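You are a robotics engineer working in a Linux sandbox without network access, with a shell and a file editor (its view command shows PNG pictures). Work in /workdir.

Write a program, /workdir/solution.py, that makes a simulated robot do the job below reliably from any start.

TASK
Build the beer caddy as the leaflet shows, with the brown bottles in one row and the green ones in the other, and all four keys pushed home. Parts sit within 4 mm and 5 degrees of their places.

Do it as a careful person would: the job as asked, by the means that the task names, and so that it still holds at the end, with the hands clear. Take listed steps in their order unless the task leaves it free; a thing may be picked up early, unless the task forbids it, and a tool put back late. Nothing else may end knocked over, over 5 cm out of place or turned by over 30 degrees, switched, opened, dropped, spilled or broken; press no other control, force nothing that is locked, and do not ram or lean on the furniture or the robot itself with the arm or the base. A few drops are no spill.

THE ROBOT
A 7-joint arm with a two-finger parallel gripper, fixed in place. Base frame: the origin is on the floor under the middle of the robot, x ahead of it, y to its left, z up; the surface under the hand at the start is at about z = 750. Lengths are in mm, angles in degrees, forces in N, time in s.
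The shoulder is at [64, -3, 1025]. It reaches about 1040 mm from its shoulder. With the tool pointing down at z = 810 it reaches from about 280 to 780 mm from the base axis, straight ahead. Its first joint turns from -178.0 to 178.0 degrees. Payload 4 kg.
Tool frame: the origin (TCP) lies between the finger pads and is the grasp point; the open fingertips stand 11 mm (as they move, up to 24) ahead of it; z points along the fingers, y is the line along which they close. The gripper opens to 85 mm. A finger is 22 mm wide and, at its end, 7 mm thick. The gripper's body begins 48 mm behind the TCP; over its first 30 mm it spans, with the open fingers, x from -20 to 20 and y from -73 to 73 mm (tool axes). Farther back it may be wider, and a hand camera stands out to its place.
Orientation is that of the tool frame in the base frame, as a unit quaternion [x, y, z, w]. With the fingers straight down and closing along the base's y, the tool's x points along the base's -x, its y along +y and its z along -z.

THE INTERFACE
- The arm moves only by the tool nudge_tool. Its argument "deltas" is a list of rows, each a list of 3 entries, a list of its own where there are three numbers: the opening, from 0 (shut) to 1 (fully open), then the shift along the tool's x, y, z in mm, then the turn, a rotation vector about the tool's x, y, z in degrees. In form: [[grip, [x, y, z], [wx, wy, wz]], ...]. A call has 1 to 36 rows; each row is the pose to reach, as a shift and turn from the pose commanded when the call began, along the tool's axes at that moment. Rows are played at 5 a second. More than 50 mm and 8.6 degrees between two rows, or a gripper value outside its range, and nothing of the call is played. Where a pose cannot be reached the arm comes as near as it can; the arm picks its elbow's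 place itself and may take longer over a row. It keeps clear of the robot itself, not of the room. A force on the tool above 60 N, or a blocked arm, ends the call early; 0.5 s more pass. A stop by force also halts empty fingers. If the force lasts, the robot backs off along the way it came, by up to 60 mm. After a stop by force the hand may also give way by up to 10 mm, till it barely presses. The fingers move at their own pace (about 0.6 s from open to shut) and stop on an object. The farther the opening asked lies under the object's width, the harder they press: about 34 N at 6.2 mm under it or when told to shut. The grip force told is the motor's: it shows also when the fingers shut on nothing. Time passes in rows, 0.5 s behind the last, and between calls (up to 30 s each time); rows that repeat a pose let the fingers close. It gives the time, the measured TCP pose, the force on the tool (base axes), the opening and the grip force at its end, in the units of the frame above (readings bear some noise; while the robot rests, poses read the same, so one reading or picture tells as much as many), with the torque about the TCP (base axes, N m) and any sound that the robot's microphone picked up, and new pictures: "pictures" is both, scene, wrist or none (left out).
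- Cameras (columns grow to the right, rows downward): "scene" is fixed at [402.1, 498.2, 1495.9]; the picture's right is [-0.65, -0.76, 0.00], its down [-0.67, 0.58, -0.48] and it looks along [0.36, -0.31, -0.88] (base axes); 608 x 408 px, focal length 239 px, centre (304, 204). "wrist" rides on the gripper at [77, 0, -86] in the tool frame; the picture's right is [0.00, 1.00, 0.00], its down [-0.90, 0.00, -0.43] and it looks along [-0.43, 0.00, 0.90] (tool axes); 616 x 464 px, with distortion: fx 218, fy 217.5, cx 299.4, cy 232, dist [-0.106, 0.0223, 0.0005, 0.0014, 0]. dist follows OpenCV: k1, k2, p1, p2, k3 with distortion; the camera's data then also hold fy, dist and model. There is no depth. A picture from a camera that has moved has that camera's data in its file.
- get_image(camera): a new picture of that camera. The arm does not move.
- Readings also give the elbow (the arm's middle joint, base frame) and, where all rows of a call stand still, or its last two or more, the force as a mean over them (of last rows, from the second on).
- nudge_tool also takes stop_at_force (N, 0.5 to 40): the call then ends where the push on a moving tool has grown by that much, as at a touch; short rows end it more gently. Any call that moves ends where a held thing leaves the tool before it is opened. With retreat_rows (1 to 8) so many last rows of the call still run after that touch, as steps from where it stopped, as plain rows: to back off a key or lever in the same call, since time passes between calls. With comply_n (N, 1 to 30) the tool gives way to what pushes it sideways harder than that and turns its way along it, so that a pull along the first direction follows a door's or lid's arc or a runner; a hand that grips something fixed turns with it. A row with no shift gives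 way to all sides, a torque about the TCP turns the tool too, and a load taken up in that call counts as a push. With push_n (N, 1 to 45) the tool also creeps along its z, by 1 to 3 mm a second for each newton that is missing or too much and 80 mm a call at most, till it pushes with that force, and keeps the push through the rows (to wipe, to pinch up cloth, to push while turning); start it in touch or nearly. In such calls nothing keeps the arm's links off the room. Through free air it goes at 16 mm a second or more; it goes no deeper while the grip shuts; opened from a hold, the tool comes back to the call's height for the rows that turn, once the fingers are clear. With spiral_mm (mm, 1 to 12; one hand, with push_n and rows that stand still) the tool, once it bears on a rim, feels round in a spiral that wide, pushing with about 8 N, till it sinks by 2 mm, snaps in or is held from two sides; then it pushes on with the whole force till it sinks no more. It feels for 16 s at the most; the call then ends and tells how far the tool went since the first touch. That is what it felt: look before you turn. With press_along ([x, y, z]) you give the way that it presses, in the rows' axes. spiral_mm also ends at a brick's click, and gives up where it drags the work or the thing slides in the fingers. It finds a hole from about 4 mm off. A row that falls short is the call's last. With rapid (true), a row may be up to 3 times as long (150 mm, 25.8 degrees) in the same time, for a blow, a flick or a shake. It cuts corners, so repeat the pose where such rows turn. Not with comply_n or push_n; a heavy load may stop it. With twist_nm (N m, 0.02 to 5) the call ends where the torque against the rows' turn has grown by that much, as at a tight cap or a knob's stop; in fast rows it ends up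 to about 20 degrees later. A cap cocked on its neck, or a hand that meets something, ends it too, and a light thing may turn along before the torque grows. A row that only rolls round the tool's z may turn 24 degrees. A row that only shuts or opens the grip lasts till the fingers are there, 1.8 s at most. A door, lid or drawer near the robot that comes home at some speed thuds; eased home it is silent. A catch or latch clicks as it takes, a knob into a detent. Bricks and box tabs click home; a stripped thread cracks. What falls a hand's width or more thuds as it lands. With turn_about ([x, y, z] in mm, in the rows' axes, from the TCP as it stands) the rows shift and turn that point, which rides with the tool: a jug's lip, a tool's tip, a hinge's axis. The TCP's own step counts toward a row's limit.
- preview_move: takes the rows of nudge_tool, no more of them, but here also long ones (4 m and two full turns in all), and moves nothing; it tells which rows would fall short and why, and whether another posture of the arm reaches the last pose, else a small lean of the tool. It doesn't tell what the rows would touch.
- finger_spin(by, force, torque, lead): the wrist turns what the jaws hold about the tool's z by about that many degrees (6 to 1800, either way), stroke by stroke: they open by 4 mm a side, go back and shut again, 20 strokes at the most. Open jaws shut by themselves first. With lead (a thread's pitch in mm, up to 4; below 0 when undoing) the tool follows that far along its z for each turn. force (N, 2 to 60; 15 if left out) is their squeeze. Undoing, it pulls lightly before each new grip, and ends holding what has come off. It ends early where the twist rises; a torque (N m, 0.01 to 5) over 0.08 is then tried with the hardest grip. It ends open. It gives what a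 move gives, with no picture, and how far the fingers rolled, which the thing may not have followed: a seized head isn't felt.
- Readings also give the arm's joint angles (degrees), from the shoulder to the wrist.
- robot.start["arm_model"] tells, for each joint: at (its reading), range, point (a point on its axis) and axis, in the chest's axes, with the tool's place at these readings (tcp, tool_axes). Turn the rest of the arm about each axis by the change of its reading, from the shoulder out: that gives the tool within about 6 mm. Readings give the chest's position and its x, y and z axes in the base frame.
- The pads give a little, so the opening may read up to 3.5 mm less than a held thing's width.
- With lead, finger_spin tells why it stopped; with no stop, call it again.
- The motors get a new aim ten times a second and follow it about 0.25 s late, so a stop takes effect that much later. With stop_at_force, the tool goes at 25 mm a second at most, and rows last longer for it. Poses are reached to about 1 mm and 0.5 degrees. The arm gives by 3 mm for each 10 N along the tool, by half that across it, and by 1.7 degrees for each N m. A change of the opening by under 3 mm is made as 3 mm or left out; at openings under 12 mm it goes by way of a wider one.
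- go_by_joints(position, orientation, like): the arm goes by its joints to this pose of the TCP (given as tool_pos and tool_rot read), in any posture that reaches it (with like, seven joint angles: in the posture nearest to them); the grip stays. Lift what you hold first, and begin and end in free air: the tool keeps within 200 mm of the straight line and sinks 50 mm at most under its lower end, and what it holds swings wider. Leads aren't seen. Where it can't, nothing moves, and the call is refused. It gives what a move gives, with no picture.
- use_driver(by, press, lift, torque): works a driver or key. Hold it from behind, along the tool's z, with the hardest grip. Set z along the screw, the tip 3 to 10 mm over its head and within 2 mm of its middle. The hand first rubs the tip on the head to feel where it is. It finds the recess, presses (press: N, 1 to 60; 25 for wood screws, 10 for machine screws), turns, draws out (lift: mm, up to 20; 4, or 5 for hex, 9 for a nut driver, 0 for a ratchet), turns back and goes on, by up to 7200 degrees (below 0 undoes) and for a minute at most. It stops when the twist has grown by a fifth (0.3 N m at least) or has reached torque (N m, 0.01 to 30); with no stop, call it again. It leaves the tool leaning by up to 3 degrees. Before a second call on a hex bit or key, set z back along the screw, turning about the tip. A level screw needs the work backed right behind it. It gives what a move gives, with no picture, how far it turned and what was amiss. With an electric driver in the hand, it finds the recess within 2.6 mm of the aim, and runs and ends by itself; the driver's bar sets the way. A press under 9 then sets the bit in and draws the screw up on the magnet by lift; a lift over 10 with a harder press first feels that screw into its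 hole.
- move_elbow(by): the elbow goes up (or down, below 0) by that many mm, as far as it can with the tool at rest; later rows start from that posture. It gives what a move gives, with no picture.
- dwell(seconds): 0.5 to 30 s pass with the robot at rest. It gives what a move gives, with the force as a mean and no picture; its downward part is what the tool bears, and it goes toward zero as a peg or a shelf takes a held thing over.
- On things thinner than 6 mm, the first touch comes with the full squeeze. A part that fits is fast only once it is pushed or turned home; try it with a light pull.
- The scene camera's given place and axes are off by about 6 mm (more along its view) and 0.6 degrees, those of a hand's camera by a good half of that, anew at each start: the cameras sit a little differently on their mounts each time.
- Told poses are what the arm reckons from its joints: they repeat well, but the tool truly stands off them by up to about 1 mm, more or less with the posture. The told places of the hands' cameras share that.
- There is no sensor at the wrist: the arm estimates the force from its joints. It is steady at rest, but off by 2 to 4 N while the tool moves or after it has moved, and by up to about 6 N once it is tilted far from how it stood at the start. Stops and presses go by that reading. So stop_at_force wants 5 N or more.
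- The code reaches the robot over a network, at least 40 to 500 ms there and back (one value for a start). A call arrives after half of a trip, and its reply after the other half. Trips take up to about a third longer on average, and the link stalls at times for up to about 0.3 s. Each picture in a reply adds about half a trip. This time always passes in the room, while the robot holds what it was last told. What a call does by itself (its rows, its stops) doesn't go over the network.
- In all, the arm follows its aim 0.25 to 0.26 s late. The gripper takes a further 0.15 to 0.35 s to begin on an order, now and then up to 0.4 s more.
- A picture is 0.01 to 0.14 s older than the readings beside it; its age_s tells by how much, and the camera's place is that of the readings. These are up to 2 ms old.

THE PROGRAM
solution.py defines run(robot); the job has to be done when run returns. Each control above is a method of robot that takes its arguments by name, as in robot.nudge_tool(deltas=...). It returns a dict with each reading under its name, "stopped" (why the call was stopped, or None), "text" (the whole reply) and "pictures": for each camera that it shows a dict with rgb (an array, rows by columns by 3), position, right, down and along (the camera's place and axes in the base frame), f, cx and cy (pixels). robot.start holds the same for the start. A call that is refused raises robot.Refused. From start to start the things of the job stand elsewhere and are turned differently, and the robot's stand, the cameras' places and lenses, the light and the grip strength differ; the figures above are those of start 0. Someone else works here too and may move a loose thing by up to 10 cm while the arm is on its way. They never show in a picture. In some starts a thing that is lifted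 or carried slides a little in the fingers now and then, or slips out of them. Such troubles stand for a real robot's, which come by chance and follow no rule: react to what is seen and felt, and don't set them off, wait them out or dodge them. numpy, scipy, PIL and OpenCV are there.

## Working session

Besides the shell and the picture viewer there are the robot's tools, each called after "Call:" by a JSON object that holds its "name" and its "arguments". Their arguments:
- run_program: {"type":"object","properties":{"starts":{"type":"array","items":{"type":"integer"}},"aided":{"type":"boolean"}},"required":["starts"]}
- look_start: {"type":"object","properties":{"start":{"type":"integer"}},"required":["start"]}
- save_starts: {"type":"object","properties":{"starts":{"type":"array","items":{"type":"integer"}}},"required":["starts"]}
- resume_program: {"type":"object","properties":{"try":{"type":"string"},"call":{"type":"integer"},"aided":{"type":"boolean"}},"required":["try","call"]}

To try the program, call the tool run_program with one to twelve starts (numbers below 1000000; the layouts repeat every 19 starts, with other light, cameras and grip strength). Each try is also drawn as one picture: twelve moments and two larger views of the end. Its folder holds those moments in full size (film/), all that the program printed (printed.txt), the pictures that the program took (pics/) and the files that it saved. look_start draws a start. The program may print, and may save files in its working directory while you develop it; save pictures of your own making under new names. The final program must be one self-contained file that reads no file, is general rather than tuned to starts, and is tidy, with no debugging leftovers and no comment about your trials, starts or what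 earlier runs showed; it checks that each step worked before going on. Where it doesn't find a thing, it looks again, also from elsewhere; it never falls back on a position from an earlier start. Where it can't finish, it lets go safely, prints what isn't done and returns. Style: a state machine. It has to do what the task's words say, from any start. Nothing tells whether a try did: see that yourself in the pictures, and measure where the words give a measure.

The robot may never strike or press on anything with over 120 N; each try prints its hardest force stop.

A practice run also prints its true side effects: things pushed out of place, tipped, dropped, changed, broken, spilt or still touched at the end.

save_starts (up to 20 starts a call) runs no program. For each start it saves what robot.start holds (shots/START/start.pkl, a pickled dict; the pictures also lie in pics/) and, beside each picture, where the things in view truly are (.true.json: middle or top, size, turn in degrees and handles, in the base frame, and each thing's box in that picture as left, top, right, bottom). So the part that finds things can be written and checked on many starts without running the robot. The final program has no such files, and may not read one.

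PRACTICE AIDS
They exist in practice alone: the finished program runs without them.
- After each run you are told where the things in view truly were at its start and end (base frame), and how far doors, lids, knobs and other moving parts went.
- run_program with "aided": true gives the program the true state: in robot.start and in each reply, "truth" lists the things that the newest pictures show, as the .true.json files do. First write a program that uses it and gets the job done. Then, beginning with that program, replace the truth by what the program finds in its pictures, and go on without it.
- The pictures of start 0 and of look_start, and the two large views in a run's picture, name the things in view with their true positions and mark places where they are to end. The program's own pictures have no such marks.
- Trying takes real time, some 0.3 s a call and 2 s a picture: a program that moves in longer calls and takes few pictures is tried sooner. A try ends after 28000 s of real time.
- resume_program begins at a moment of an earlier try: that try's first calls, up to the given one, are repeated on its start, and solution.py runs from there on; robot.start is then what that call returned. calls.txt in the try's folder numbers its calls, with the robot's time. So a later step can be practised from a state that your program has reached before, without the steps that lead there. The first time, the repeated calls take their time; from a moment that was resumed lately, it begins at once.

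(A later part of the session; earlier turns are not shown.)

```bash
cd /workdir; cat src/c_view.py src/d_kinds.py
```

```text
# ---------------------------------------------------------------- pictures

class Camera:
    """What all pictures of a camera share: its place on the hand, the correction of its told pose, its white balance."""

    def __init__(self):
        self.place, self.mount, self.gains = np.eye(4), np.eye(4), np.ones(3, np.float32)


class View:
    """One picture with its place, and with the hand's pose and opening at that time."""

    def __init__(self, picture, camera, tool, opening):
        self.rgb = np.asarray(picture["rgb"])[..., :3].astype(np.float32)
        u, _, vt = np.linalg.svd(np.array([picture["right"], picture["down"], picture["along"]], float).T)
        self.told = shift(*picture["position"])
        self.told[:3, :3] = u @ vt
        self.camera, self.tool, self.opening = camera, tool, int(round(opening))
        self.focal = np.array([picture["f"], picture.get("fy", picture["f"])], float)
        self.middle = np.array([picture["cx"], picture["cy"]], float)
        self.lens, self.hiding = np.array(picture.get("dist", np.zeros(5)), float), ()

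    @property
    def pose(self):
        return self.told @ self.camera.mount

    @property
    def eye(self):
        return self.pose[:3, 3]

    def pixels(self, points, pose=None):
        local = carry(inv(self.pose if pose is None else pose), points)
        depth = np.maximum(local[..., 2], 1e-3)
        x, y = local[..., 0] / depth, local[..., 1] / depth
        r2 = np.minimum(x * x + y * y, 9.0)
        k1, k2, p1, p2, k3 = self.lens
        radial = 1 + r2 * (k1 + r2 * (k2 + r2 * k3))
        bent = np.stack([x * radial + 2 * p1 * x * y + p2 * (r2 + 2 * x * x),
                         y * radial + p1 * (r2 + 2 * y * y) + 2 * p2 * x * y], -1)
        return np.clip(bent * self.focal + self.middle, -1e4, 1e4)

    def rays(self, pixels):
        matrix = np.array([[self.focal[0], 0, self.middle[0]], [0, self.focal[1], self.middle[1]], [0, 0, 1]])
        ideal = cv2.undistortPointsIter(np.asarray(pixels, float).reshape(-1, 1, 2), matrix, self.lens, None, None,
                                        (cv2.TERM_CRITERIA_COUNT, 20, 0))[:, 0]
        rays = np.c_[ideal, np.ones(len(ideal))] @ self.pose[:3, :3].T
        return rays / norm(rays)[:, None]

    def on_level(self, pixels, z):
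        rays = self.rays(pixels)
        return self.eye + rays * ((z - self.eye[2]) / np.minimum(rays[:, 2], -1e-3))[:, None]

    def frames(self, pixels, border=3):
        height, width = self.rgb.shape[:2]
        return ((pixels >= border) & (pixels <= (width - 1 - border, height - 1 - border))).all(-1)

    def around(self, solids):
        """A mask that is 0 on some convex solids, and 1 elsewhere."""
        mask = np.ones(self.rgb.shape[:2], np.uint8)
        for solid in solids:
            points = np.linspace(solid[:, None], solid, 7).reshape(-1, 3)
            points = points[(points - self.eye) @ self.pose[:3, 2] > 0.2 * norm(points - self.eye)]
            if len(points):
                cv2.fillConvexPoly(mask, cv2.convexHull(np.round(self.pixels(points)).astype(np.int32)), 0)
        return cv2.erode(mask, np.ones((4, 4)), borderValue=0).astype(np.float32)

    def unmasked(self):
        return self.around([carry(self.tool, solid) for solid in fingers(self.opening).solids + WRIST.solids[:2]])

    def grain(self):
        slope = ndimage.gaussian_filter1d(cv2.blur(self.rgb, (1, 3))[::6], 0.65, axis=1, order=1)
        return max(0.75, np.percentile(norm(slope), 30))

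    def ignoring(self, bodies, hiding=(), beside=None):
        """This view with the bodies masked, as the hand is, and all that is `beside` a solid. The `hiding` bodies may
        stand in front of what is looked for."""
        view = copy.copy(self)
        view.colours, view.hiding = self.colours, hiding
        view.unmasked = self.unmasked * self.around([carry(T, solid) for shape, T in bodies for solid in shape.solids])
        if beside is not None:
            view.unmasked *= 1 - self.around([beside])
        return view

    def colours(self):
        """For each material, how much each pixel looks like it. In a glare, orange washes out till it may be wood."""
        levels = cv2.GaussianBlur(self.rgb, (3, 3), 0.5)
        top, middle, low = levels.transpose(2, 0, 1)
        gains = self.camera.gains ** ramp(top, 250, 220)[..., None]
        red, green, blue = np.log(levels * gains + 6).transpose(2, 0, 1)
        warm, cool, light = red - green, blue - green, red - np.log(120.0)
        plain = ramp(warm, -0.16, -0.07) * ramp(warm, 0.47, 0.35)
        found = {
            "table": ramp(warm, -0.06, -0.14) * ramp(cool, -0.48, -0.38),
            "paint": ramp(warm, -0.3, -0.45) * ramp(cool, -0.48, -0.38),
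            "wood": plain * ramp(light, -0.1, 0.25) * ramp(cool, -0.15, -0.32) * ramp(cool, -1.05, -0.85),
            "bright": plain * ramp(light, -0.05, 0.3) * ramp(cool, -1.05, -0.85),
            "white": ramp(np.abs(warm), 0.16, 0.09) * ramp(cool, -0.26, -0.16) * ramp(light, -0.5, -0.15),
            "walnut": ramp(warm, 0.19, 0.29) * ramp(warm, 0.8, 0.65) * ramp(light, 0.45, 0.2) * ramp(cool, -0.55, -0.42),
            "orange": ramp(warm + 0.5 * cool, 0.08, 0.22)
            * np.maximum(ramp(light + 0.6 * warm, 0.3, 0.65), ramp(warm, 0.45, 0.65)),
            "gold": ramp(cool, -0.65, -0.9) * ramp(warm, -0.02, 0.08) * ramp(warm, 0.55, 0.43),
            "brown": ramp(warm, 0.0, 0.4) * ramp(light + 0.6 * warm, 0.65, 0.3),
            "green": ramp(warm, -0.12, -0.28) * ramp(cool, -0.3, -0.48)}
        washed_out = ramp(top, 232, 248) * ramp(top - low, 20, 40) * (0.5 + 0.5 * ramp(top - middle, 35, 70))
        found["orange"] = np.maximum(found["orange"], washed_out)
        over_table = red - np.average(green, weights=found["table"] + 1e-3)
        found["pale"] = plain * ramp(warm, 0.3, 0.2) * ramp(cool, -0.62, -0.45) * ramp(over_table, 0.15, 0.35)
        found["timber"] = ramp(warm, -0.16, -0.07) * ramp(warm, 0.6, 0.48) * ramp(over_table - 0.5 * cool, 0.45, 0.7)
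        found["amber"] = np.maximum(found["brown"], found["gold"])
        found["pale ale"] = np.maximum(found["green"], 0.4 * found["white"])
        found["shank"] = np.maximum.reduce([found["bright"] * ramp(cool, -0.05, -0.2), 0.25 * found["orange"],
                                            0.8 * ramp(warm + cool, -0.15, -0.28) * plain])
        return {name: np.round(255 * image).astype(np.uint8) for name, image in found.items()}

    def edge_slopes(self, profiles, blur):
        """Along the second axis of rows of colours: the contrast, and the slope of the light. The lens blurs the light
        itself, so that tells where an edge is. In the shade, contrast counts as much more as the grain allows."""
        contrast, slope = (blur / 0.65 * norm(ndimage.gaussian_filter1d(levels, blur, axis=1, order=1, mode="nearest"))
                           for levels in (profiles, profiles ** 2.2))
        return contrast * np.clip(90 / (profiles.mean(2) + 1), 1, max(1, 1.5 / self.grain)), slope

    def edge_maps(self):
        """How near each spot is to an upright edge of the picture, and to a level one; three times as fine across it."""
        maps = []
        for image in (self.rgb, self.rgb.transpose(1, 0, 2)):
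            contrast, slope = self.edge_slopes(cv2.resize(cv2.blur(image, (1, 3)), None, fx=3, fy=1), 1.95)
            peaks = ramp(contrast, 3, 12) * (slope >= cv2.dilate(slope, np.ones((1, 3))))
            maps.append(functools.reduce(np.maximum, (np.roll(peaks, k, 1) * 0.94 ** (k * k) for k in range(-7, 8))))
        return maps

    def on_edge(self, pixels, level):
        upright_map, level_map = self.edge_maps
        return np.where(level, sample(level_map, pixels[..., ::-1] * (3, 1) + (1, 0)),
                        sample(upright_map, pixels * (3, 1) + (1, 0)))

    def tint(self, colour, pixels):
        return sample(self.colours[colour], pixels) / np.float32(255)

    def past_palm(self, points):
        """Which points in the tool's frame lie on the near side of the palm's edge."""
        eye = carry(inv(self.tool), self.eye)
        ray, edge = points - eye, PALM_EDGE - eye
        return ray[..., 0] * edge[2] > ray[..., 2] * edge[0]

    def sees(self, points, things=()):
        """Which points are in the picture, and neither behind the hand nor behind one of the things."""
        pixels, local = self.pixels(points), carry(inv(self.tool), points)
        in_gap = (np.abs(local[:, 1]) < min(self.opening / 2 + 2, 14)) & (norm(local) < 150) & self.past_palm(local)
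        seen = self.frames(pixels) & (in_gap | (sample(self.unmasked, pixels) > 0.9))
        for shape, T in things:
            back = inv(T)
            which = np.flatnonzero(seen)
            eye, local = carry(back, self.eye), carry(back, points[which])
            ray = local - eye
            nearest = np.clip(ray @ (shape.centre - eye) / np.sum(ray * ray, 1), 0, 1)
            near = norm(eye + ray * nearest[:, None] - shape.centre) < shape.radius + 3
            if near.any():
                seen[which[near][shape.hides(eye, local[near])]] = False
        return seen


def sample(image, pixels):
    """The image at an array of pixels."""
    count = pixels.size // 2
    table = np.zeros((-(-count // 256) * 256 + 256, 2), np.float32)
    table[:count] = pixels.reshape(-1, 2)
    values = cv2.remap(image, table.reshape(-1, 256, 2), None, cv2.INTER_LINEAR, borderMode=cv2.BORDER_REPLICATE)
    return values.reshape(len(table), -1)[:count].reshape(pixels.shape[:-1] + image.shape[2:])


def balance(views):
    """Sets the camera's white balance by the table's green."""
    spots = box(np.arange(280, 900, 15), np.arange(-600, 600, 15), [TABLE])
    seen = np.vstack([sample(view.rgb, view.pixels(spots[view.sees(spots)])) for view in views]) + 6
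    tints = np.log(seen / seen[:, 1:2])
    green = (tints[:, 0] < -0.08) & (tints[:, 2] > -0.5) & (tints[:, 2] < 0.15)
    if green.mean() > 0.1:
        views[0].camera.gains = np.exp((-0.24, 0, -0.18) - np.median(tints[green], 0)).astype(np.float32)


def evidence(views, colour, points, doubt=0.05):
    """How much the points look like a material, as a mean over the views that show them."""
    total, weight = 0.0, doubt
    for view in views:
        pixels, ray = view.pixels(points), view.eye - points
        steep = np.maximum(ray[..., 2] ** 2 / np.sum(ray * ray, -1), 0.3)
        shown = sample(view.unmasked, pixels) * steep
        total, weight = total + shown * view.tint(colour, pixels), weight + shown
    return total / weight


def find_edges(view, points, ways, reach):
    """For model edge points: the nearby picture edge, the direction across it, and its contrast."""
    at = view.pixels(points)
    along = view.pixels(points + 0.5 * ways) - at
    along /= np.maximum(norm(along), 1e-9)[:, None]
    across = along[:, ::-1] * (1, -1)
    steps = np.arange(-reach - 2.0, reach + 2.01, 0.5)
    line = at[:, None] + steps[None, :, None] * across[:, None]
    profile = sum(sample(view.rgb, line + k * along[:, None]) for k in (-1.0, 0.0, 1.0)) / 3
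    contrast, slope = view.edge_slopes(profile, 1.3)
    inner = slope[:, 1:-1]
    peaks = (inner >= slope[:, :-2]) & (inner > slope[:, 2:]) & (np.abs(steps[1:-1]) <= reach)
    merit = np.sqrt(contrast[:, 1:-1]) * peaks * np.exp(-(steps[1:-1] / reach) ** 2)
    best = merit.argmax(1) + 1
    rows = np.arange(len(at))
    before, top, after = slope[rows, best - 1], slope[rows, best], slope[rows, best + 1]
    offset = steps[best] + 0.25 * np.clip((after - before) / np.maximum(2 * top - before - after, 1e-6), -1, 1)
    return at + offset[:, None] * across, across, contrast[rows, best] * (merit.max(1) > 0)


class Fit:
    """The outcome of fitting: values, how many edge points of the leading things the pictures bear out (as a share
    and as a count), that share for the other things (support), and a merit by which fits of the same things compare."""

    def __init__(self, values, borne_out, leading):
        self.values = values
        self.count = int(np.sum(borne_out & leading))
        self.share = self.count / max(leading.sum(), 1)
        self.support = (np.sum(borne_out & ~leading) + 20) / (np.sum(~leading) + 30)
        self.merit = np.sum((borne_out - 0.4) * (1 + leading))


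def fit_edges(views, layout, leeway, reaches=(6, 4, 3, 2, 2), others=(), mount=None, start=None, group=1):
    """Finds the values for which the things of layout(values, view) lie best on the pictures' edges.

    leeway is how far each value is expected to be from 0; mount(values) may give the camera's correction. The
    first `group` things are those whose agreement is counted.
    """
    leeway = np.asarray(leeway, float)
    values = np.zeros(len(leeway)) if start is None else np.array(start, float)
    borne_out = leading = np.zeros(0, bool)
    for reach in reaches:
        if mount:
            views[0].camera.mount = mount(values)
        matches = []
        for view in views:
            things = layout(values, view)
            for index, (shape, T) in enumerate(things):
                points, ways = shape.edges(carry(inv(T), view.eye))
                seen = view.sees(carry(T, points), list(things) + list(others))
                if seen.any():
                    found = find_edges(view, carry(T, points[seen]), ways[seen] @ T[:3, :3].T, reach)
                    matches.append((view, index, points[seen], *found))
        if not matches:
            break

        def misses(trial):
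            placed = {view: layout(trial, view) for view in views}
            correction = mount(trial) if mount else None
            return np.concatenate([
                np.sum((view.pixels(carry(placed[view][index][1], points),
                                    None if correction is None else view.told @ correction) - target) * across, 1)
                for view, index, points, target, across, _ in matches])

        contrast = np.concatenate([m[-1] for m in matches])
        trust = np.clip((contrast - 3.0) / 15.0, 0, 1)
        base = misses(values)
        slopes = np.array([(misses(values + 0.01 * e) - base) / 0.01 for e in np.eye(len(values))]).T
        step = np.zeros(len(values))
        for scale in np.geomspace(reach / 1.5, max(0.4, reach / 5), 5):
            weight = trust / (1 + ((base + slopes @ step) / scale) ** 2) ** 2
            normal = (slopes.T * weight) @ slopes + np.diag(1 / leeway ** 2)
            step = -np.linalg.solve(normal, slopes.T @ (weight * base) + values / leeway ** 2)
        values = values + step
        borne_out = (np.abs(base + slopes @ step) < 0.8) & (contrast > 5.0)
        leading = np.concatenate([np.full(len(m[2]), m[1] < group) for m in matches])
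    if mount:
        views[0].camera.mount = mount(values)
    return Fit(values, borne_out, leading)


# ---------------------------------------------------------------- kinds of parts, and the world

class Kind:
    """A sort of part: its shape, points (colour, points) by which it is known, and the turns that leave it the same."""

    def __init__(self, name, shape, marks, spins=(0, 180)):
        self.name, self.shape, self.marks = name, shape, marks
        self.symmetries = [turn(z=spin) for spin in spins]
        self.grasps = []


def bottle_kind(name, glass, cap):
    body = np.vstack([circle(r, z, 6) for r, z in ((23, 8), (23, 55), (23, 100), (14, 130), (9, 160), (9, 178))])
    return Kind(name, BOTTLE, [(glass, body), (cap, circle(10, 190, 8))], range(0, 360, 15))


def panel_kind(name, shape, colour):
    points = box(*[np.linspace(low + 4, high - 4, count) for low, high, count in zip(shape.low, shape.high, (11, 2, 5))])
    points = np.unique(points * (1, shape is HANDLE, 1) + 0.0, axis=0)
    return Kind(name, shape, [(colour, points[shape.distance(points) < -1])])


floor_kind = Kind("floor", FLOOR, [])
end_kind = panel_kind("end", END, "timber")
side_kind = panel_kind("side", SIDE, "paint")
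long_kind = panel_kind("long divider", LONG, "pale")
short_kind = panel_kind("short divider", SHORT, "pale")
handle_kind = panel_kind("handle", HANDLE, "walnut")
key_kind = Kind("key", KEY, [("orange", box((-4, 4), (-7, 7), (26, 40)))])
brown_kind = bottle_kind("brown bottle", "amber", "gold")
green_kind = bottle_kind("green bottle", "pale ale", "white")
BOTTLES = (brown_kind, green_kind)
SLATS = (side_kind, long_kind, short_kind)
handle_kind.symmetries += [spin @ shift(z=16) @ turn(x=180) for spin in handle_kind.symmetries]

RACK_SLOTS = ([(short_kind, shift(x, RACK_PITCH)) for x in (-80, 80)]
              + [(kind, shift(y=-RACK_PITCH * row))
                 for row, kind in enumerate((long_kind, side_kind, side_kind, end_kind, end_kind))])
HANDLE_REST = shift(z=12)


class Grasp:
    """The tool's pose in a part's frame, given by the middle of the fingertips when the part rests as `rest` says.
    A rough one serves for stopovers only. `tight` is the least clearance that will do, if not the usual one, and
    `carried` what the grasp turns into when the part is lifted."""

    def __init__(self, tip, heading, pitch, width, cost, gap=8.0, rough=False, rest=np.eye(4), tight=None):
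        self.hold = inv(rest) @ hand_pose(tip, heading, pitch) @ shift(z=-fingertip(width))
        self.width, self.cost, self.rough, self.tight, self.carried = width, cost, rough, tight, self
        self.opening = int(min(width + 2 * gap, 85))

    def depth(self, shape):
        """How far the part reaches in between the pads, where 5 mm of their width bear on it."""
        back = np.arange(0.5, 24)
        pads = box((self.width / 2 - 0.3, 0.3 - self.width / 2), np.arange(-10.5, 11), fingertip(self.width) - back)[:, (1, 0, 2)]
        borne = (shape.distance(carry(self.hold, pads)) < 0).reshape(2, -1, len(back)).sum(1) >= 5
        return np.max(back * borne, 1).min()


def edge_grasps(z, width, xs, gap=8.0):
    """Grasps of a panel's top edge. From the first of the places along it, the camera sees the panel's corners best."""
    return [Grasp((x, 0, z), 0, pitch, width, abs(x - xs[0]) / 20 + abs(pitch) / 12, gap) for x in xs for pitch in PITCHES]


def fallen_grasps(shape):
    """Rough grasps of a side or divider: of its faces from all round, and from edge to edge as it lies flat. With the
    leaning ones of those, it can be stood on end."""
    (half, skin_depth, height), grasps = shape.high, []
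    for u, v in itertools.product((-1, -0.5, 0, 0.5, 1), (-1, 0, 1)):
        out = np.trunc([u, v])
        swings = ((), (0, 25, -25), (0, 22, -22, 45, -45))[np.count_nonzero(out)]
        for swing, (depth, gap, cost) in itertools.product(swings, ((12, 8, 1.0), (1, 4, 2.5))):
            pitch = np.arctan2(-out[0], out[1]) + np.radians(swing)
            tip = u * (half - 9) + depth * np.sin(pitch), 0, height / 2 + v * (height / 2 - 9) - depth * np.cos(pitch)
            grasps.append(Grasp(tip, 0, np.degrees(pitch), 2 * skin_depth, cost + abs(u) / 2, gap, True, tight=1.2))
    for way, x, lean, below, gap in itertools.product((1, -1), np.linspace(7 - half, half - 7, int(half / 6)), (0, 18, 33, 47, 60),
                                                      (4, -0.8, -2.5), (6, 2.5) if height < 80 else [6]):
        sin, cos = np.sin(np.radians(lean)), np.cos(np.radians(lean))
        tip = x - way * 11 * cos * bool(lean), -height / 2, 11 * sin - skin_depth - below
        cost = 1.5 + 5 * ramp(below, 0, -2.5) + (below < 0) + (6 - gap) / 2 + abs(x) / 50 + lean / 45
        if shape.distance(box((x - 4, x, x + 4), [0], (3, height - 3))).max() < 0:
            grasps.append(Grasp(tip, 90 - 90 * way, -lean, height, cost, gap, True, turn(x=90), 0.1))
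    return grasps


def taper_grasps():
    """Rough grasps across the taper of a fallen end. They work as hinges: once lifted, the end hangs nearly upright."""
    grasps = []
    for (z, width), way, pitch, below in itertools.product(((222, 72), (240, 65)), (1, -1), (20, 0, -18, -36), (2, -1, -3)):
        tip = 0, -z, 11 * abs(np.sin(np.radians(pitch))) - 6 - below
        grasps.append(Grasp(tip, -90 * way, pitch, width, 2.5 - below / 2 - way / 2, 6, True, turn(x=90), 0.1))
        grasps[-1].carried = Grasp((0, 0, z - 8), -90 * way, pitch + 15 * way, width, 0, 6)
    return grasps


def key_grasps():
    """Grasps across either side of the head: in its middle, and keeping off the planes of one face and of the shoulder.
    Rough ones take a key that stands on its head or lies in a tight spot, across or from end to end."""
    grasps = []

    def add(tip, lean, width, cost, rest, gap=6.0, rough=False):
        pair = [Grasp(tip, 180, lean, width, cost, gap, rough, rest), Grasp(tip, 0, -lean, width, cost + 0.2, gap, rough, rest)]
        depth = pair[0].depth(KEY)
        for grasp in pair if depth > 3 else ():
            grasp.cost += 4 * ramp(depth, 7.5, 3)
            grasps.append(grasp)

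    for upright, width, half in ((np.eye(4), 22, 7), (turn(z=90), 14, 11)):
        for lean in (0, 15, 25, 32, 40, 50, 60, 70, 80, 90):
            sin, cos = np.sin(np.radians(lean)), np.cos(np.radians(lean))
            add((2.5 - half + 11 * cos, 0, 24.5 + 11 * sin), lean, width, 0.6, upright)
            if lean < 45:
                add((-7 * sin, 0, 33 - 7 * cos), lean, width, 0.0, upright)
        for lean in (125, 140, 160, 180):
            sin, cos = np.sin(np.radians(lean)), np.cos(np.radians(lean))
            add((2.5 - half - 11 * cos, 0, 41.5 - 11 * sin), lean, width, 1.5, upright, rough=True)
        for above, gap in itertools.product((2.5, 9.5 if half == 7 else 12.5), (6, 3.5)):
            cost = 2 + (6 - gap) / 2 + above / 8
            for lean, z in itertools.product((70, 90, 110), (26, 33, 40)):
                out = above - half + 11 * abs(np.cos(np.radians(lean)))
                add((out, 0, z), lean, width, cost + abs(z - 33) / 10, upright, gap, True)
            for lean in (0, 15, -15):
                across = turn(z=90) @ turn(y=-90) @ shift(z=-22) @ upright
                add((0, 0, above - half + 11 * abs(np.sin(np.radians(lean)))), lean, 44, cost + 1, across, gap, True)
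    return grasps


PITCHES = (0, 12, -12, 24, -24, 36, -36)
floor_kind.grasps = [Grasp((x + 12 * way * np.sin(np.radians(pitch)), 0, 10), 90 - 90 * way, pitch, 60, abs(pitch) / 15)
                     for x in (-117, 117) for way in (1, -1) for pitch in PITCHES]
end_kind.grasps = [Grasp((x + 19 * np.sin(np.radians(pitch)), 0, z - 19 * np.cos(np.radians(pitch))), 0, pitch, 12,
                         abs(pitch) / 15 + cost) for x, z, cost in ((0, 249, 0), (-13, 255, 1), (13, 255, 1)) for pitch in PITCHES]
end_kind.grasps += taper_grasps()
side_kind.grasps = edge_grasps(52, 9, (62, 0)) + fallen_grasps(SIDE)
long_kind.grasps = edge_grasps(41, 6, (0, 15, -15)) + fallen_grasps(LONG)
short_kind.grasps = edge_grasps(38, 6, (-19, 19), 5.0) + fallen_grasps(SHORT)
BEHIND_MIDDLE = [Grasp((-28 + pitch / 5, 0, z), 0, pitch, 22, cost + abs(pitch - 24) / 5, tight=tight) for pitch in (0, 12, 18, 24, 30)
                 for z, cost, tight in ((-1, 0, None), (1.5 + 11 * np.sin(np.radians(pitch)), 5, 1.0))]
NEAR_TIP = [Grasp((-70, 0, -1), heading, 0, 22, cost) for heading, cost in ((0, 0), (180, 0.5))]
handle_kind.grasps = BEHIND_MIDDLE + NEAR_TIP + [
    Grasp((x, y, z), 0, 0, width, 1 + abs(x) / 40, 4, True, rest, 1.0)
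    for x in (0, 30, -30, 60, -60) for y, z, width, rest in ((0, 5, 22, np.eye(4)), (-8, 3, 16, turn(x=90)))]
key_kind.grasps = key_grasps()
BY_THE_NECK = [Grasp((14 * np.sin(np.radians(pitch)), 0, 176 - 14 * np.cos(np.radians(pitch))), 0, pitch, 28, cost, 12)
               for pitch, cost in ((12, 0), (0, 0.6), (24, 0.8), (36, 1.8), (-12, 3))]
brown_kind.grasps = green_kind.grasps = BY_THE_NECK + [
    Grasp((-12 * np.sin(np.radians(lean)), 0, 78 - 12 * np.cos(np.radians(lean))), 0, -lean, 55, 3, 12)
    for lean in (60, 75, 90, 105, 120)]


class Thing:
    """A part and where it is; once built in, `seat` is its pose on the caddy's floor. A panel or handle that has left
    its place in the rack or on the tray has `strayed`."""

    def __init__(self, kind, pose):
        self.kind, self.shape, self.pose, self.seat, self.strayed = kind, kind.shape, pose, None, False

    @property
    def middle(self):
        return carry(self.pose, self.shape.centre)


def swayed(seat, sway):
    """A seat on the caddy's floor, when the handle and its keys stand `sway` off the middle."""
    return shift(x=sway) @ seat if seat[2, 3] > 200 else seat


class World:
    """What is known of the table. `doubts` are the spots at which a part was looked or felt for in vain."""

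    def __init__(self):
        self.rack = self.tray = self.leaflet = self.floor = self.site = self.table = None
        self.things, self.doubts, self.sway = [], [], 0.0

    def fixtures(self):
        found = [(RACK, self.rack), (TRAY, self.tray), (LEAFLET, self.leaflet), (PEDESTAL, np.eye(4))]
        return [(shape, T) for shape, T in found if T is not None]

    def bodies(self, without=()):
        return self.fixtures() + [(t.shape, t.pose) for t in self.things if t not in without]

    def loose(self, kind=None):
        return [t for t in self.things if t.seat is None and kind in (None, t.kind)]

    def small(self):
        """The loose bottles and keys."""
        return [t for t in self.loose() if t.kind in BOTTLES + (key_kind,)]

    def panels(self):
        """The loose panels, and the handle if it is loose."""
        return [t for t in self.loose() if t not in self.small()]

    def built(self, kind=None):
        return [t for t in self.things if t.seat is not None and kind in (None, t.kind)]

    def doubted(self, point, radius=12.0):
        return sum(norm(point - spot) < radius for spot in self.doubts)

    def astray(self):
        """Whether the bare floor has yet to be taken to the site."""
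        return len(self.built()) == 1 and bool(apart(FLOOR, self.floor.pose, self.site) > 10)

    def set_caddy(self, pose, sway=None):
        self.sway = self.sway if sway is None else sway
        for thing in self.built():
            thing.pose = pose @ swayed(thing.seat, self.sway)

    def ground(self, point):
        """The height of the table or board under a point."""
        for shape, T in ((RACK, self.rack), (TRAY, self.tray)):
            if T is not None:
                local = carry(inv(T), point)[:2]
                if np.all((local > shape.low[:2]) & (local < shape.high[:2])):
                    return TABLE + BOARD
        return TABLE

    def lowered(self, shape, pose):
        """The pose, shifted till the shape just touches the ground."""
        return raised(pose, max(self.ground(corner) - corner[2] for corner in carry(pose, shape.corners)))
```

```bash
cd /workdir; sed -n 1,330p src/e_find.py
```

```text
# ---------------------------------------------------------------- finding things

class Chart:
    """Level maps of the table's surroundings, as a set of views shows them."""

    def __init__(self, views, low=(190, -750), high=(1050, 750), cell=3.0):
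        self.views, self.low, self.cell = views, np.array(low, float), cell
        self.grid = np.stack(np.meshgrid(np.arange(low[0], high[0], cell), np.arange(low[1], high[1], cell)), -1)
        self.maps = {}

    def level(self, colour, z):
        if (colour, z) not in self.maps:
            points = np.dstack([self.grid, np.full(self.grid.shape[:2], z)])
            self.maps[colour, z] = evidence(self.views, colour, points, 0.04 * len(self.views)).astype(np.float32)
        return self.maps[colour, z]

    def match(self, pattern, yaw=0.0):
        """The pattern's score at each cell. A pattern lists (colour, height, weight, points in x and y)."""
        score = 0.0
        for colour, z, weight, points in pattern:
            cells = np.round(points[:, :2] @ turn(z=yaw)[:2, :2].T / self.cell).astype(int)
            half = np.abs(cells).max()
            kernel = np.zeros((2 * half + 1, 2 * half + 1), np.float32)
            np.add.at(kernel, (cells[:, 1] + half, cells[:, 0] + half), weight / len(cells))
            score = score + cv2.filter2D(self.level(colour, z), -1, kernel, borderType=cv2.BORDER_CONSTANT)
        return score

    def peaks(self, pattern, yaws=(0.0,), count=1, apart=40.0):
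        """The best places of a pattern: (score, x, y, yaw)."""
        scores = np.array([self.match(pattern, yaw) for yaw in yaws])
        best, found = scores.max(0), []
        for _ in range(count):
            row, column = np.unravel_index(best.argmax(), best.shape)
            found.append((best[row, column], *self.grid[row, column], yaws[scores[:, row, column].argmax()]))
            best[norm(self.grid - self.grid[row, column]) < apart] = -9
        return found


def outline_pattern(colour, placed, z, base, rim=12.0):
    """The cut through some shapes at a height has the colour, and a rim round it hasn't."""
    points = box(np.arange(-200, 201, 3), np.arange(-200, 201, 3), [z])
    distance = np.min([shape.distance(carry(inv(T), points)) for shape, T in placed], 0)
    return [(colour, base + z, 1.0, points[distance < 0.1]),
            (colour, base + z, -1.0, points[(distance > 3) & (distance < 3 + rim)])]


def carry_all(poses, points):
    return points @ poses[:, :3, :3].transpose(0, 2, 1) + poses[:, None, :3, 3]


class Block:
    """A box of one material. Its spots lie all over it, each with its share of a face along that face's normal."""

    def __init__(self, colour, worth, centre, size, count):
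        self.colour, self.centre, self.half = colour, np.array(centre, float), np.array(size) / 2
        steps = (np.arange(count) + 0.5) / count - 0.5
        spots = np.vstack([np.roll(box((-0.5, 0.5), steps, steps), axis, 1) for axis in range(3)])
        self.spots, self.areas = self.centre + spots * size, worth * np.trunc(2 * spots) * np.prod(size) / size / count ** 2

    def hides(self, points, sights):
        """For each line of sight, which of the points lie behind the box."""
        ends = [(self.centre + side * self.half - points) / (sights[:, None] + 1e-9) for side in (1, -1)]
        return np.maximum(np.minimum(*ends).max(2), 0) < np.maximum(*ends).min(2)


KEY_HEAD = np.array([0.0, 0.0, 33.0])
KEY_BLOCKS = Block("orange", 1.0, KEY_HEAD, (14, 22, 22), 4), Block("shank", 0.6, (0, 0, 11.5), (13, 9, 21.5), 3)


def key_likeness(views, poses):
    """The area of a key's outline that has its colours, less the area that hasn't, in units of its head."""
    total, weight = 0.0, 0.1
    for view in views:
        sight = view.eye - carry(poses[0], KEY_HEAD)
        sights = sight / norm(sight) @ poses[:, :3, :3]
        shown = sample(view.unmasked, view.pixels(carry(poses[0], KEY_BLOCKS[0].spots))).mean() ** 2
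        for block, other in (KEY_BLOCKS, KEY_BLOCKS[::-1]) if shown > 0.1 else ():
            pixels = view.pixels(carry_all(poses, block.spots))
            agreement = (2 * view.tint(block.colour, pixels) - 1) * sample(view.unmasked, pixels)
            areas = np.maximum(sights @ block.areas.T, 0) * ~other.hides(block.spots, sights)
            total = total + shown * np.sum(agreement * areas, 1) / 550
        weight += shown
    return total / weight + np.zeros(len(poses))


def panel_likeness(views, kind, poses):
    """The area of a panel's outline that has its colour, less the area that hasn't, in units of its face."""
    (colour, points), = kind.marks
    size, placed, total = kind.shape.high - kind.shape.low, carry_all(poses, points), 0.0
    for view in views:
        sights, shown = view.eye - placed.mean(1), view.sees(placed.reshape(-1, 3), view.hiding).reshape(len(poses), -1)
        facing = np.abs(sights[:, None] @ poses[:, :3, :3])[:, 0] @ (size.min() / size) / norm(sights)
        total = total + facing * np.mean((1.5 * view.tint(colour, view.pixels(placed)) - 0.5) * shown, 1)
    return total / len(views) - np.maximum(TABLE - placed[..., 2], 0).mean(1) / 20


def likeness(views, kind, poses):
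    """For each pose of a part, how well its marks show their colours (up to 1)."""
    poses = np.asarray(poses).reshape(-1, 4, 4)
    if kind not in BOTTLES:
        return key_likeness(views, poses) if kind is key_kind else panel_likeness(views, kind, poses)
    total = 0.0
    for colour, points in kind.marks:
        total = total + evidence(views, colour, carry_all(poses, points)).mean(1) * len(points)
    return total / sum(len(points) for _, points in kind.marks)


def poses_from(values):
    poses = np.tile(np.eye(4), (len(values), 1, 1))
    poses[:, :3, :3], poses[:, :3, 3] = Rotation.from_rotvec(values[:, 3:], degrees=True).as_matrix(), values[:, :3]
    return poses


def settle(views, kind, pose, leeway, tries=150):
    """Varies a pose along and about the base axes till the part's colours agree best."""
    pivot = shift(*carry(pose, KEY_HEAD if kind is key_kind else kind.shape.centre))
    chance = np.random.default_rng(0)
    mean, spread = np.zeros(6), np.array(leeway, float)
    for _ in range(5):
        values = mean + spread * chance.standard_normal((tries, 6))
        best = values[np.argsort(-likeness(views, kind, pivot @ poses_from(values) @ inv(pivot) @ pose))[:tries // 12]]
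        mean, spread = best.mean(0), np.minimum(1.2 * best.std(0), spread)
    pose = pivot @ screw(mean) @ inv(pivot) @ pose
    return likeness(views, kind, pose)[0], pose


def fit_pose(views, placed, pose, leeway, others=(), reaches=(5, 3, 2, 2)):
    """Fits a rigid group of shapes by its edges, shifting and turning it along and about the base axes."""
    pivot = shift(*carry(pose @ placed[0][1], placed[0][0].centre))
    free = np.flatnonzero(leeway)

    def moved(values):
        full = np.zeros(6)
        full[free] = values
        return pivot @ screw(full) @ inv(pivot) @ pose

    fit = fit_edges(views, lambda values, _: [(shape, moved(values) @ T) for shape, T in placed],
                    np.array(leeway, float)[free], reaches, others, group=len(placed))
    fit.pose = moved(fit.values)
    return fit


def level_leeway(mm, degrees):
    return mm, mm, 0, 0, 0, degrees


def alone(shape):
    return [(shape, np.eye(4))]


def calibrate(views, floor, reaches, others=()):
    """Finds the correction of the camera's place together with the floor's pose. Returns that pose."""
    def moved(values):
        return floor @ flat(values[6], values[7], 0, values[8])

    fit = fit_edges(views, lambda values, _: [(FLOOR, moved(values))], (5, 5, 5, 0.6, 0.6, 0.6, 5, 5, 4), reaches, others,
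                    mount=lambda values: screw(values[:6]), start=np.r_[unscrew(views[0].camera.mount), 0, 0, 0])
    return moved(fit.values) if fit.share > 0.3 else None


def spot_floor(chart):
    score, x, y, yaw = chart.peaks(outline_pattern("wood", alone(FLOOR), 25, TABLE), np.arange(0, 180, 4))[0]
    return flat(x, y, TABLE, yaw) if score > 0.4 else None


def find_rack(chart):
    panels = [(kind.shape, T) for kind, T in RACK_SLOTS]
    pale = [(kind.shape, T) for kind, T in RACK_SLOTS if kind is not side_kind]
    base = TABLE + BOARD
    pattern = outline_pattern("bright", pale[:3], 50, base, 20) + outline_pattern("bright", pale[3:], 200, base, 30)
    pattern.append(("table", base, -1.0, box((-150, -135, 135, 150), np.arange(-190, 20, 10), [0])))
    pattern.append(("table", base, 1.0, box((-175, 175), np.arange(-190, 60, 10), [0])))
    score, x, y, yaw = chart.peaks(pattern, np.arange(-45, 46, 3))[0]
    fit = max((fit_pose(chart.views, panels + alone(RACK), flat(x, y, base, yaw) @ shift(y=across), level_leeway(5, 3), (),
                        (6, 4, 3, 2)) for across in (0, 5, -5, 10, -10)), key=lambda fit: fit.merit)
    return fit.pose if score > 0.7 and fit.share > 0.35 else None


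def find_tray(chart):
    base = TABLE + BOARD
    xs, ys = np.arange(-150, 151, 10), np.arange(-70, 181, 10)
    pattern = outline_pattern("wood", alone(Shape(TRAY.solids[1:5])), 23, base) + [
        ("table", base, -1.0, np.vstack([box(xs, (-72, 182), [0]), box((-150, 150), ys, [0])])),
        ("table", base, 1.0, np.vstack([box(xs, (-90, 200), [0]), box((-168, 168), ys, [0])]))]
    score, x, y, yaw = chart.peaks(pattern, np.arange(-45, 46, 3))[0]
    fit = max((fit_pose(chart.views, alone(TRAY), flat(x + dx, y + dy, base, yaw), level_leeway(4, 3), (), (4, 3, 2, 2))
               for dx, dy in ((0, 0), (5, 0), (-5, 0), (0, 5), (0, -5))), key=lambda fit: fit.merit)
    return fit.pose if score > 0.5 and fit.share > 0.3 else None


def find_leaflet(chart):
    def band(z, xs):
        return box(xs, [LEAFLET_SLOPE * z], [0])

    wide = np.arange(-200, 201, 10)
    pattern = [("white", TABLE + 12, 1.0, band(12, wide)), ("white", TABLE, -1.0, box(wide, (-8, -16), [0])),
               ("white", TABLE + 220, 0.5, band(220, wide)), ("white", TABLE + 120, 1.0, band(120, (-202, -190, 190, 202))),
               ("white", TABLE + 120, -1.0, band(120, (-230, -220, 220, 230)))]
    score, x, y, yaw = chart.peaks(pattern, np.arange(-140, -39, 2))[0]
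    return flat(x, y, TABLE, yaw) if score > 1.0 else None


def find_table(chart):
    """The room over the table's top."""
    green = cv2.morphologyEx((chart.level("table", TABLE) > 0.6).astype(np.uint8), cv2.MORPH_OPEN, np.ones((7, 7)))
    outline = cv2.approxPolyDP(cv2.convexHull(cv2.findNonZero(green)), 1.0, True)[:, 0] * chart.cell + chart.low
    return Shape([np.array([(x, y, z) for x, y in outline for z in (0, 2 * TABLE)])])


def lying(kind, centre, yaw, roll=0.0):
    """A bottle or key on its side, with its head or neck along yaw."""
    return shift(*centre) @ turn(z=yaw) @ turn(y=90) @ turn(z=roll) @ shift(*-kind.shape.centre)


def refit_bottle(views, kind, pose, others=()):
    if tilt_of(pose) < 45:
        return fit_pose(views, alone(BOTTLE), pose, (4, 4, 0, 0, 0, 0), others, (4, 3, 2, 2))
    return fit_pose(views, alone(BOTTLE), pose, (5, 5, 4, 4, 4, 4), others, (6, 4, 3, 2))


def find_bottles(chart, world, kind, count):
    """Poses of up to `count` loose bottles of a kind, standing or lying."""
    (glass, _), (cap, _) = kind.marks
    views, starts = chart.views, []
    standing = [(cap, TABLE + 195, 1.0, circle(7, 0)), (cap, TABLE + 195, -0.7, circle(24, 0)),
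                (glass, TABLE + 150, 0.7, circle(6, 0)), (glass, TABLE + 70, 0.7, circle(15, 0))]
    for _, x, y, _ in chart.peaks(standing, count=count + 3):
        starts.append(settle(views, kind, shift(x, y, world.ground((x, y, 0))), (4, 4, 0, 0, 0, 0), tries=60)[1])
    on_its_side = outline_pattern(glass, [(BOTTLE, lying(kind, (0, 0, 0), 0))], 0, TABLE + 30)
    for _, x, y, yaw in chart.peaks(on_its_side, np.arange(0, 360, 10), 3, 70):
        starts.append(settle(views, kind, lying(kind, (x, y, world.ground((x, y, 0)) + 27.6), yaw), (3, 3, 3, 3, 3, 3))[1])
    offers = []
    for start in starts:
        fit = refit_bottle(views, kind, start)
        if world.table.distance(carry(fit.pose, [BOTTLE.centre]))[0] < 0:
            offers.append((np.sqrt(likeness(views, kind, fit.pose)[0]) * (min(fit.share, fit.count / 400) - 0.25), fit.pose))
    found, axis = [], box([0], [0], np.arange(20, 181, 10))
    taken = [(t.shape, t.pose) for t in world.built()] + world.fixtures()
    for score, pose in sorted(offers, key=lambda offer: -offer[0]):
        free = all(shape.distance(carry(inv(T) @ pose, axis)).min() > 4 for shape, T in taken + found)
        if score > 0.11 and free and len(found) < count:
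            found.append((BOTTLE, pose))
    return [pose for _, pose in found]


def fit_key(views, world, head):
    """Tries the ways a key can rest or lean near a point, and returns the best score and pose."""
    ground, offers = world.ground(head), []
    others = [(shape, T) for shape, T in world.bodies() if shape is not KEY]
    rests = [(np.eye(4), ground + 33, 180), (turn(y=90), ground + 7, 360), (turn(x=90), ground + 11, 360),
             (turn(x=180), ground + 11, 180)]
    if ground > TABLE and norm(carry(world.tray, SOCKETS)[:, :2] - head[:2]).min() < 12:
        rests[0] = np.eye(4), ground + SOCKET_TOP + 11, 180

    def offer(start, search, leeway, handicap):
        fit = fit_pose(views, alone(KEY), settle(views, key_kind, start, search)[1], leeway, others, (2, 1.5))
        gap = Space([(shape, T) for shape, T in others if shape is not TRAY or handicap]).clearance(carry(fit.pose, KEY.surface), 9)
        handicap += 0.04 * max(0, -1 - gap, (gap - 2) * (handicap > 0)) + 0.1 * (fit.pose[2, 2] < -0.7)
        offers.append((0.7 * likeness(views, key_kind, fit.pose)[0] + 0.5 * fit.share - handicap, fit.pose))

    def orange_spot(heights):
        around, lump = box(np.arange(-14, 15, 2), np.arange(-14, 15, 2), heights), box((-6, 6), (-6, 6), (-6, 6))
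        spots = around + (head[0], head[1], 0)
        return spots[(evidence(views, "orange", spots[:, None] + lump).mean(1) - 0.004 * norm(around[:, :2])).argmax()]

    for rest, z, period in rests:
        x, y, _ = orange_spot([z])
        tried = [flat(x + dx, y + dy, z, yaw) @ rest @ shift(*-KEY_HEAD)
                 for yaw in range(0, period, 15) for dx in (-2, 0, 2) for dy in (-2, 0, 2)]
        offer(tried[likeness(views, key_kind, tried).argmax()], level_leeway(1.5, 8), level_leeway(1.5, 6), 0.0)
    turns = poses_from(np.c_[np.zeros((1500, 3)), Rotation.random(1500, 0).as_rotvec(degrees=True)])
    tried = shift(*orange_spot(np.arange(TABLE + 7, ground + 40, 2))) @ turns @ shift(*-KEY_HEAD)
    leaning = [*tried[np.argsort(-likeness(views, key_kind, tried))[:5]]]
    for start in leaning + [pose for _, pose in sorted(offers, key=lambda offer: -offer[0])[:3]]:
        offer(start, (2, 2, 3, 12, 12, 12), (1.5, 1.5, 1.5, 6, 6, 6), 0.07)
    return max(offers, key=lambda offer: offer[0])


def find_keys(chart, world, count, known):
    """Poses of up to `count` loose keys. The orange spots are looked at and, while keys are missing, the faint ones
    and the places where keys were."""
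    offers = [(0.45, carry(pose, KEY_HEAD)) for pose in known]
    for z in TABLE + np.arange(8, 45, 9):
        pattern = [("orange", z, 1.0, circle(4, 0, 6)), ("orange", z, -1.0, circle(21, 0, 16))]
        offers += [(score, np.array([x, y, z])) for score, x, y, _ in chart.peaks(pattern, count=8, apart=18) if score > 0.35]
    found, tried = [], [carry(t.pose, KEY_HEAD) for t in world.built(key_kind)]
    for score, head in sorted(offers, key=lambda offer: -offer[0]):
        wanted = sum(merit > 1 for merit, _ in found) < count + (score > 0.55)
        if wanted and all(norm((head - other) * (1, 1, 0.4)) > 17 for other in tried):
            fit, pose = fit_key(chart.views, world, head)
            if score + fit > 0.7 and all(norm(carry(pose, KEY_HEAD) - other) > 12 for other in tried):
                found.append((score + fit - 0.25 * world.doubted(carry(pose, KEY.centre)), pose))
            tried += [head, carry(pose, KEY_HEAD)]
    return [pose for _, pose in sorted(found, key=lambda offer: -offer[0])[:count]]


def refit(views, world, thing):
    """Fits a loose part near its last pose. The fit's `found` tells whether the part is there."""
    others = world.bodies([thing])
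    resting = np.abs(thing.pose[2, :3]).max() > 0.999
    if thing.kind in BOTTLES:
        fit = refit_bottle(views, thing.kind, thing.pose, others)
    elif thing.kind is key_kind:
        leeway = level_leeway(2, 5) if resting else (1.5, 1.5, 1, 3, 3, 3)
        fit = fit_pose(views, alone(KEY), thing.pose, leeway, others, (4, 3, 2, 2))
    else:
        leeway = level_leeway(3, 1.5) if resting else (2, 2, 1, 1, 1, 1)
        fit = fit_pose(views, alone(thing.shape), thing.pose, leeway, others, (6, 4, 3, 2))
    fit.found = fit.share > (0.4 if thing.kind in BOTTLES else 0.5) and fit.count > 12
    return fit


class Sighting:
    """The edges of a held part, just where a picture shows them, in the tool's frame.

    Later pictures tell how the part has moved about the spot where the pads bear on it. Of the six `values` of that
    move, the even ones are a slide and a swivel between the pads, and the odd ones the fingers' play.
    """

    def __init__(self, view, kind, held, width, others):
        shape, eye = BOTTLE_CLOSE_UP if kind in BOTTLES else kind.shape, carry(inv(view.tool), view.eye)
        pads = box(np.arange(-10.5, 11), (width / 2 - 0.5, 0.5 - width / 2), fingertip(width) - np.arange(0.5, 38))
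        gaps = shape.distance(carry(inv(held), pads))
        self.pivot = shift(*pads[gaps < max(gaps.min(), -0.4) + 0.3].mean(0))
        self.looseness = 3 if kind in BOTTLES or width > 50 else 1
        self.values, self.downs = np.zeros(6), []
        self.note_down(view)
```

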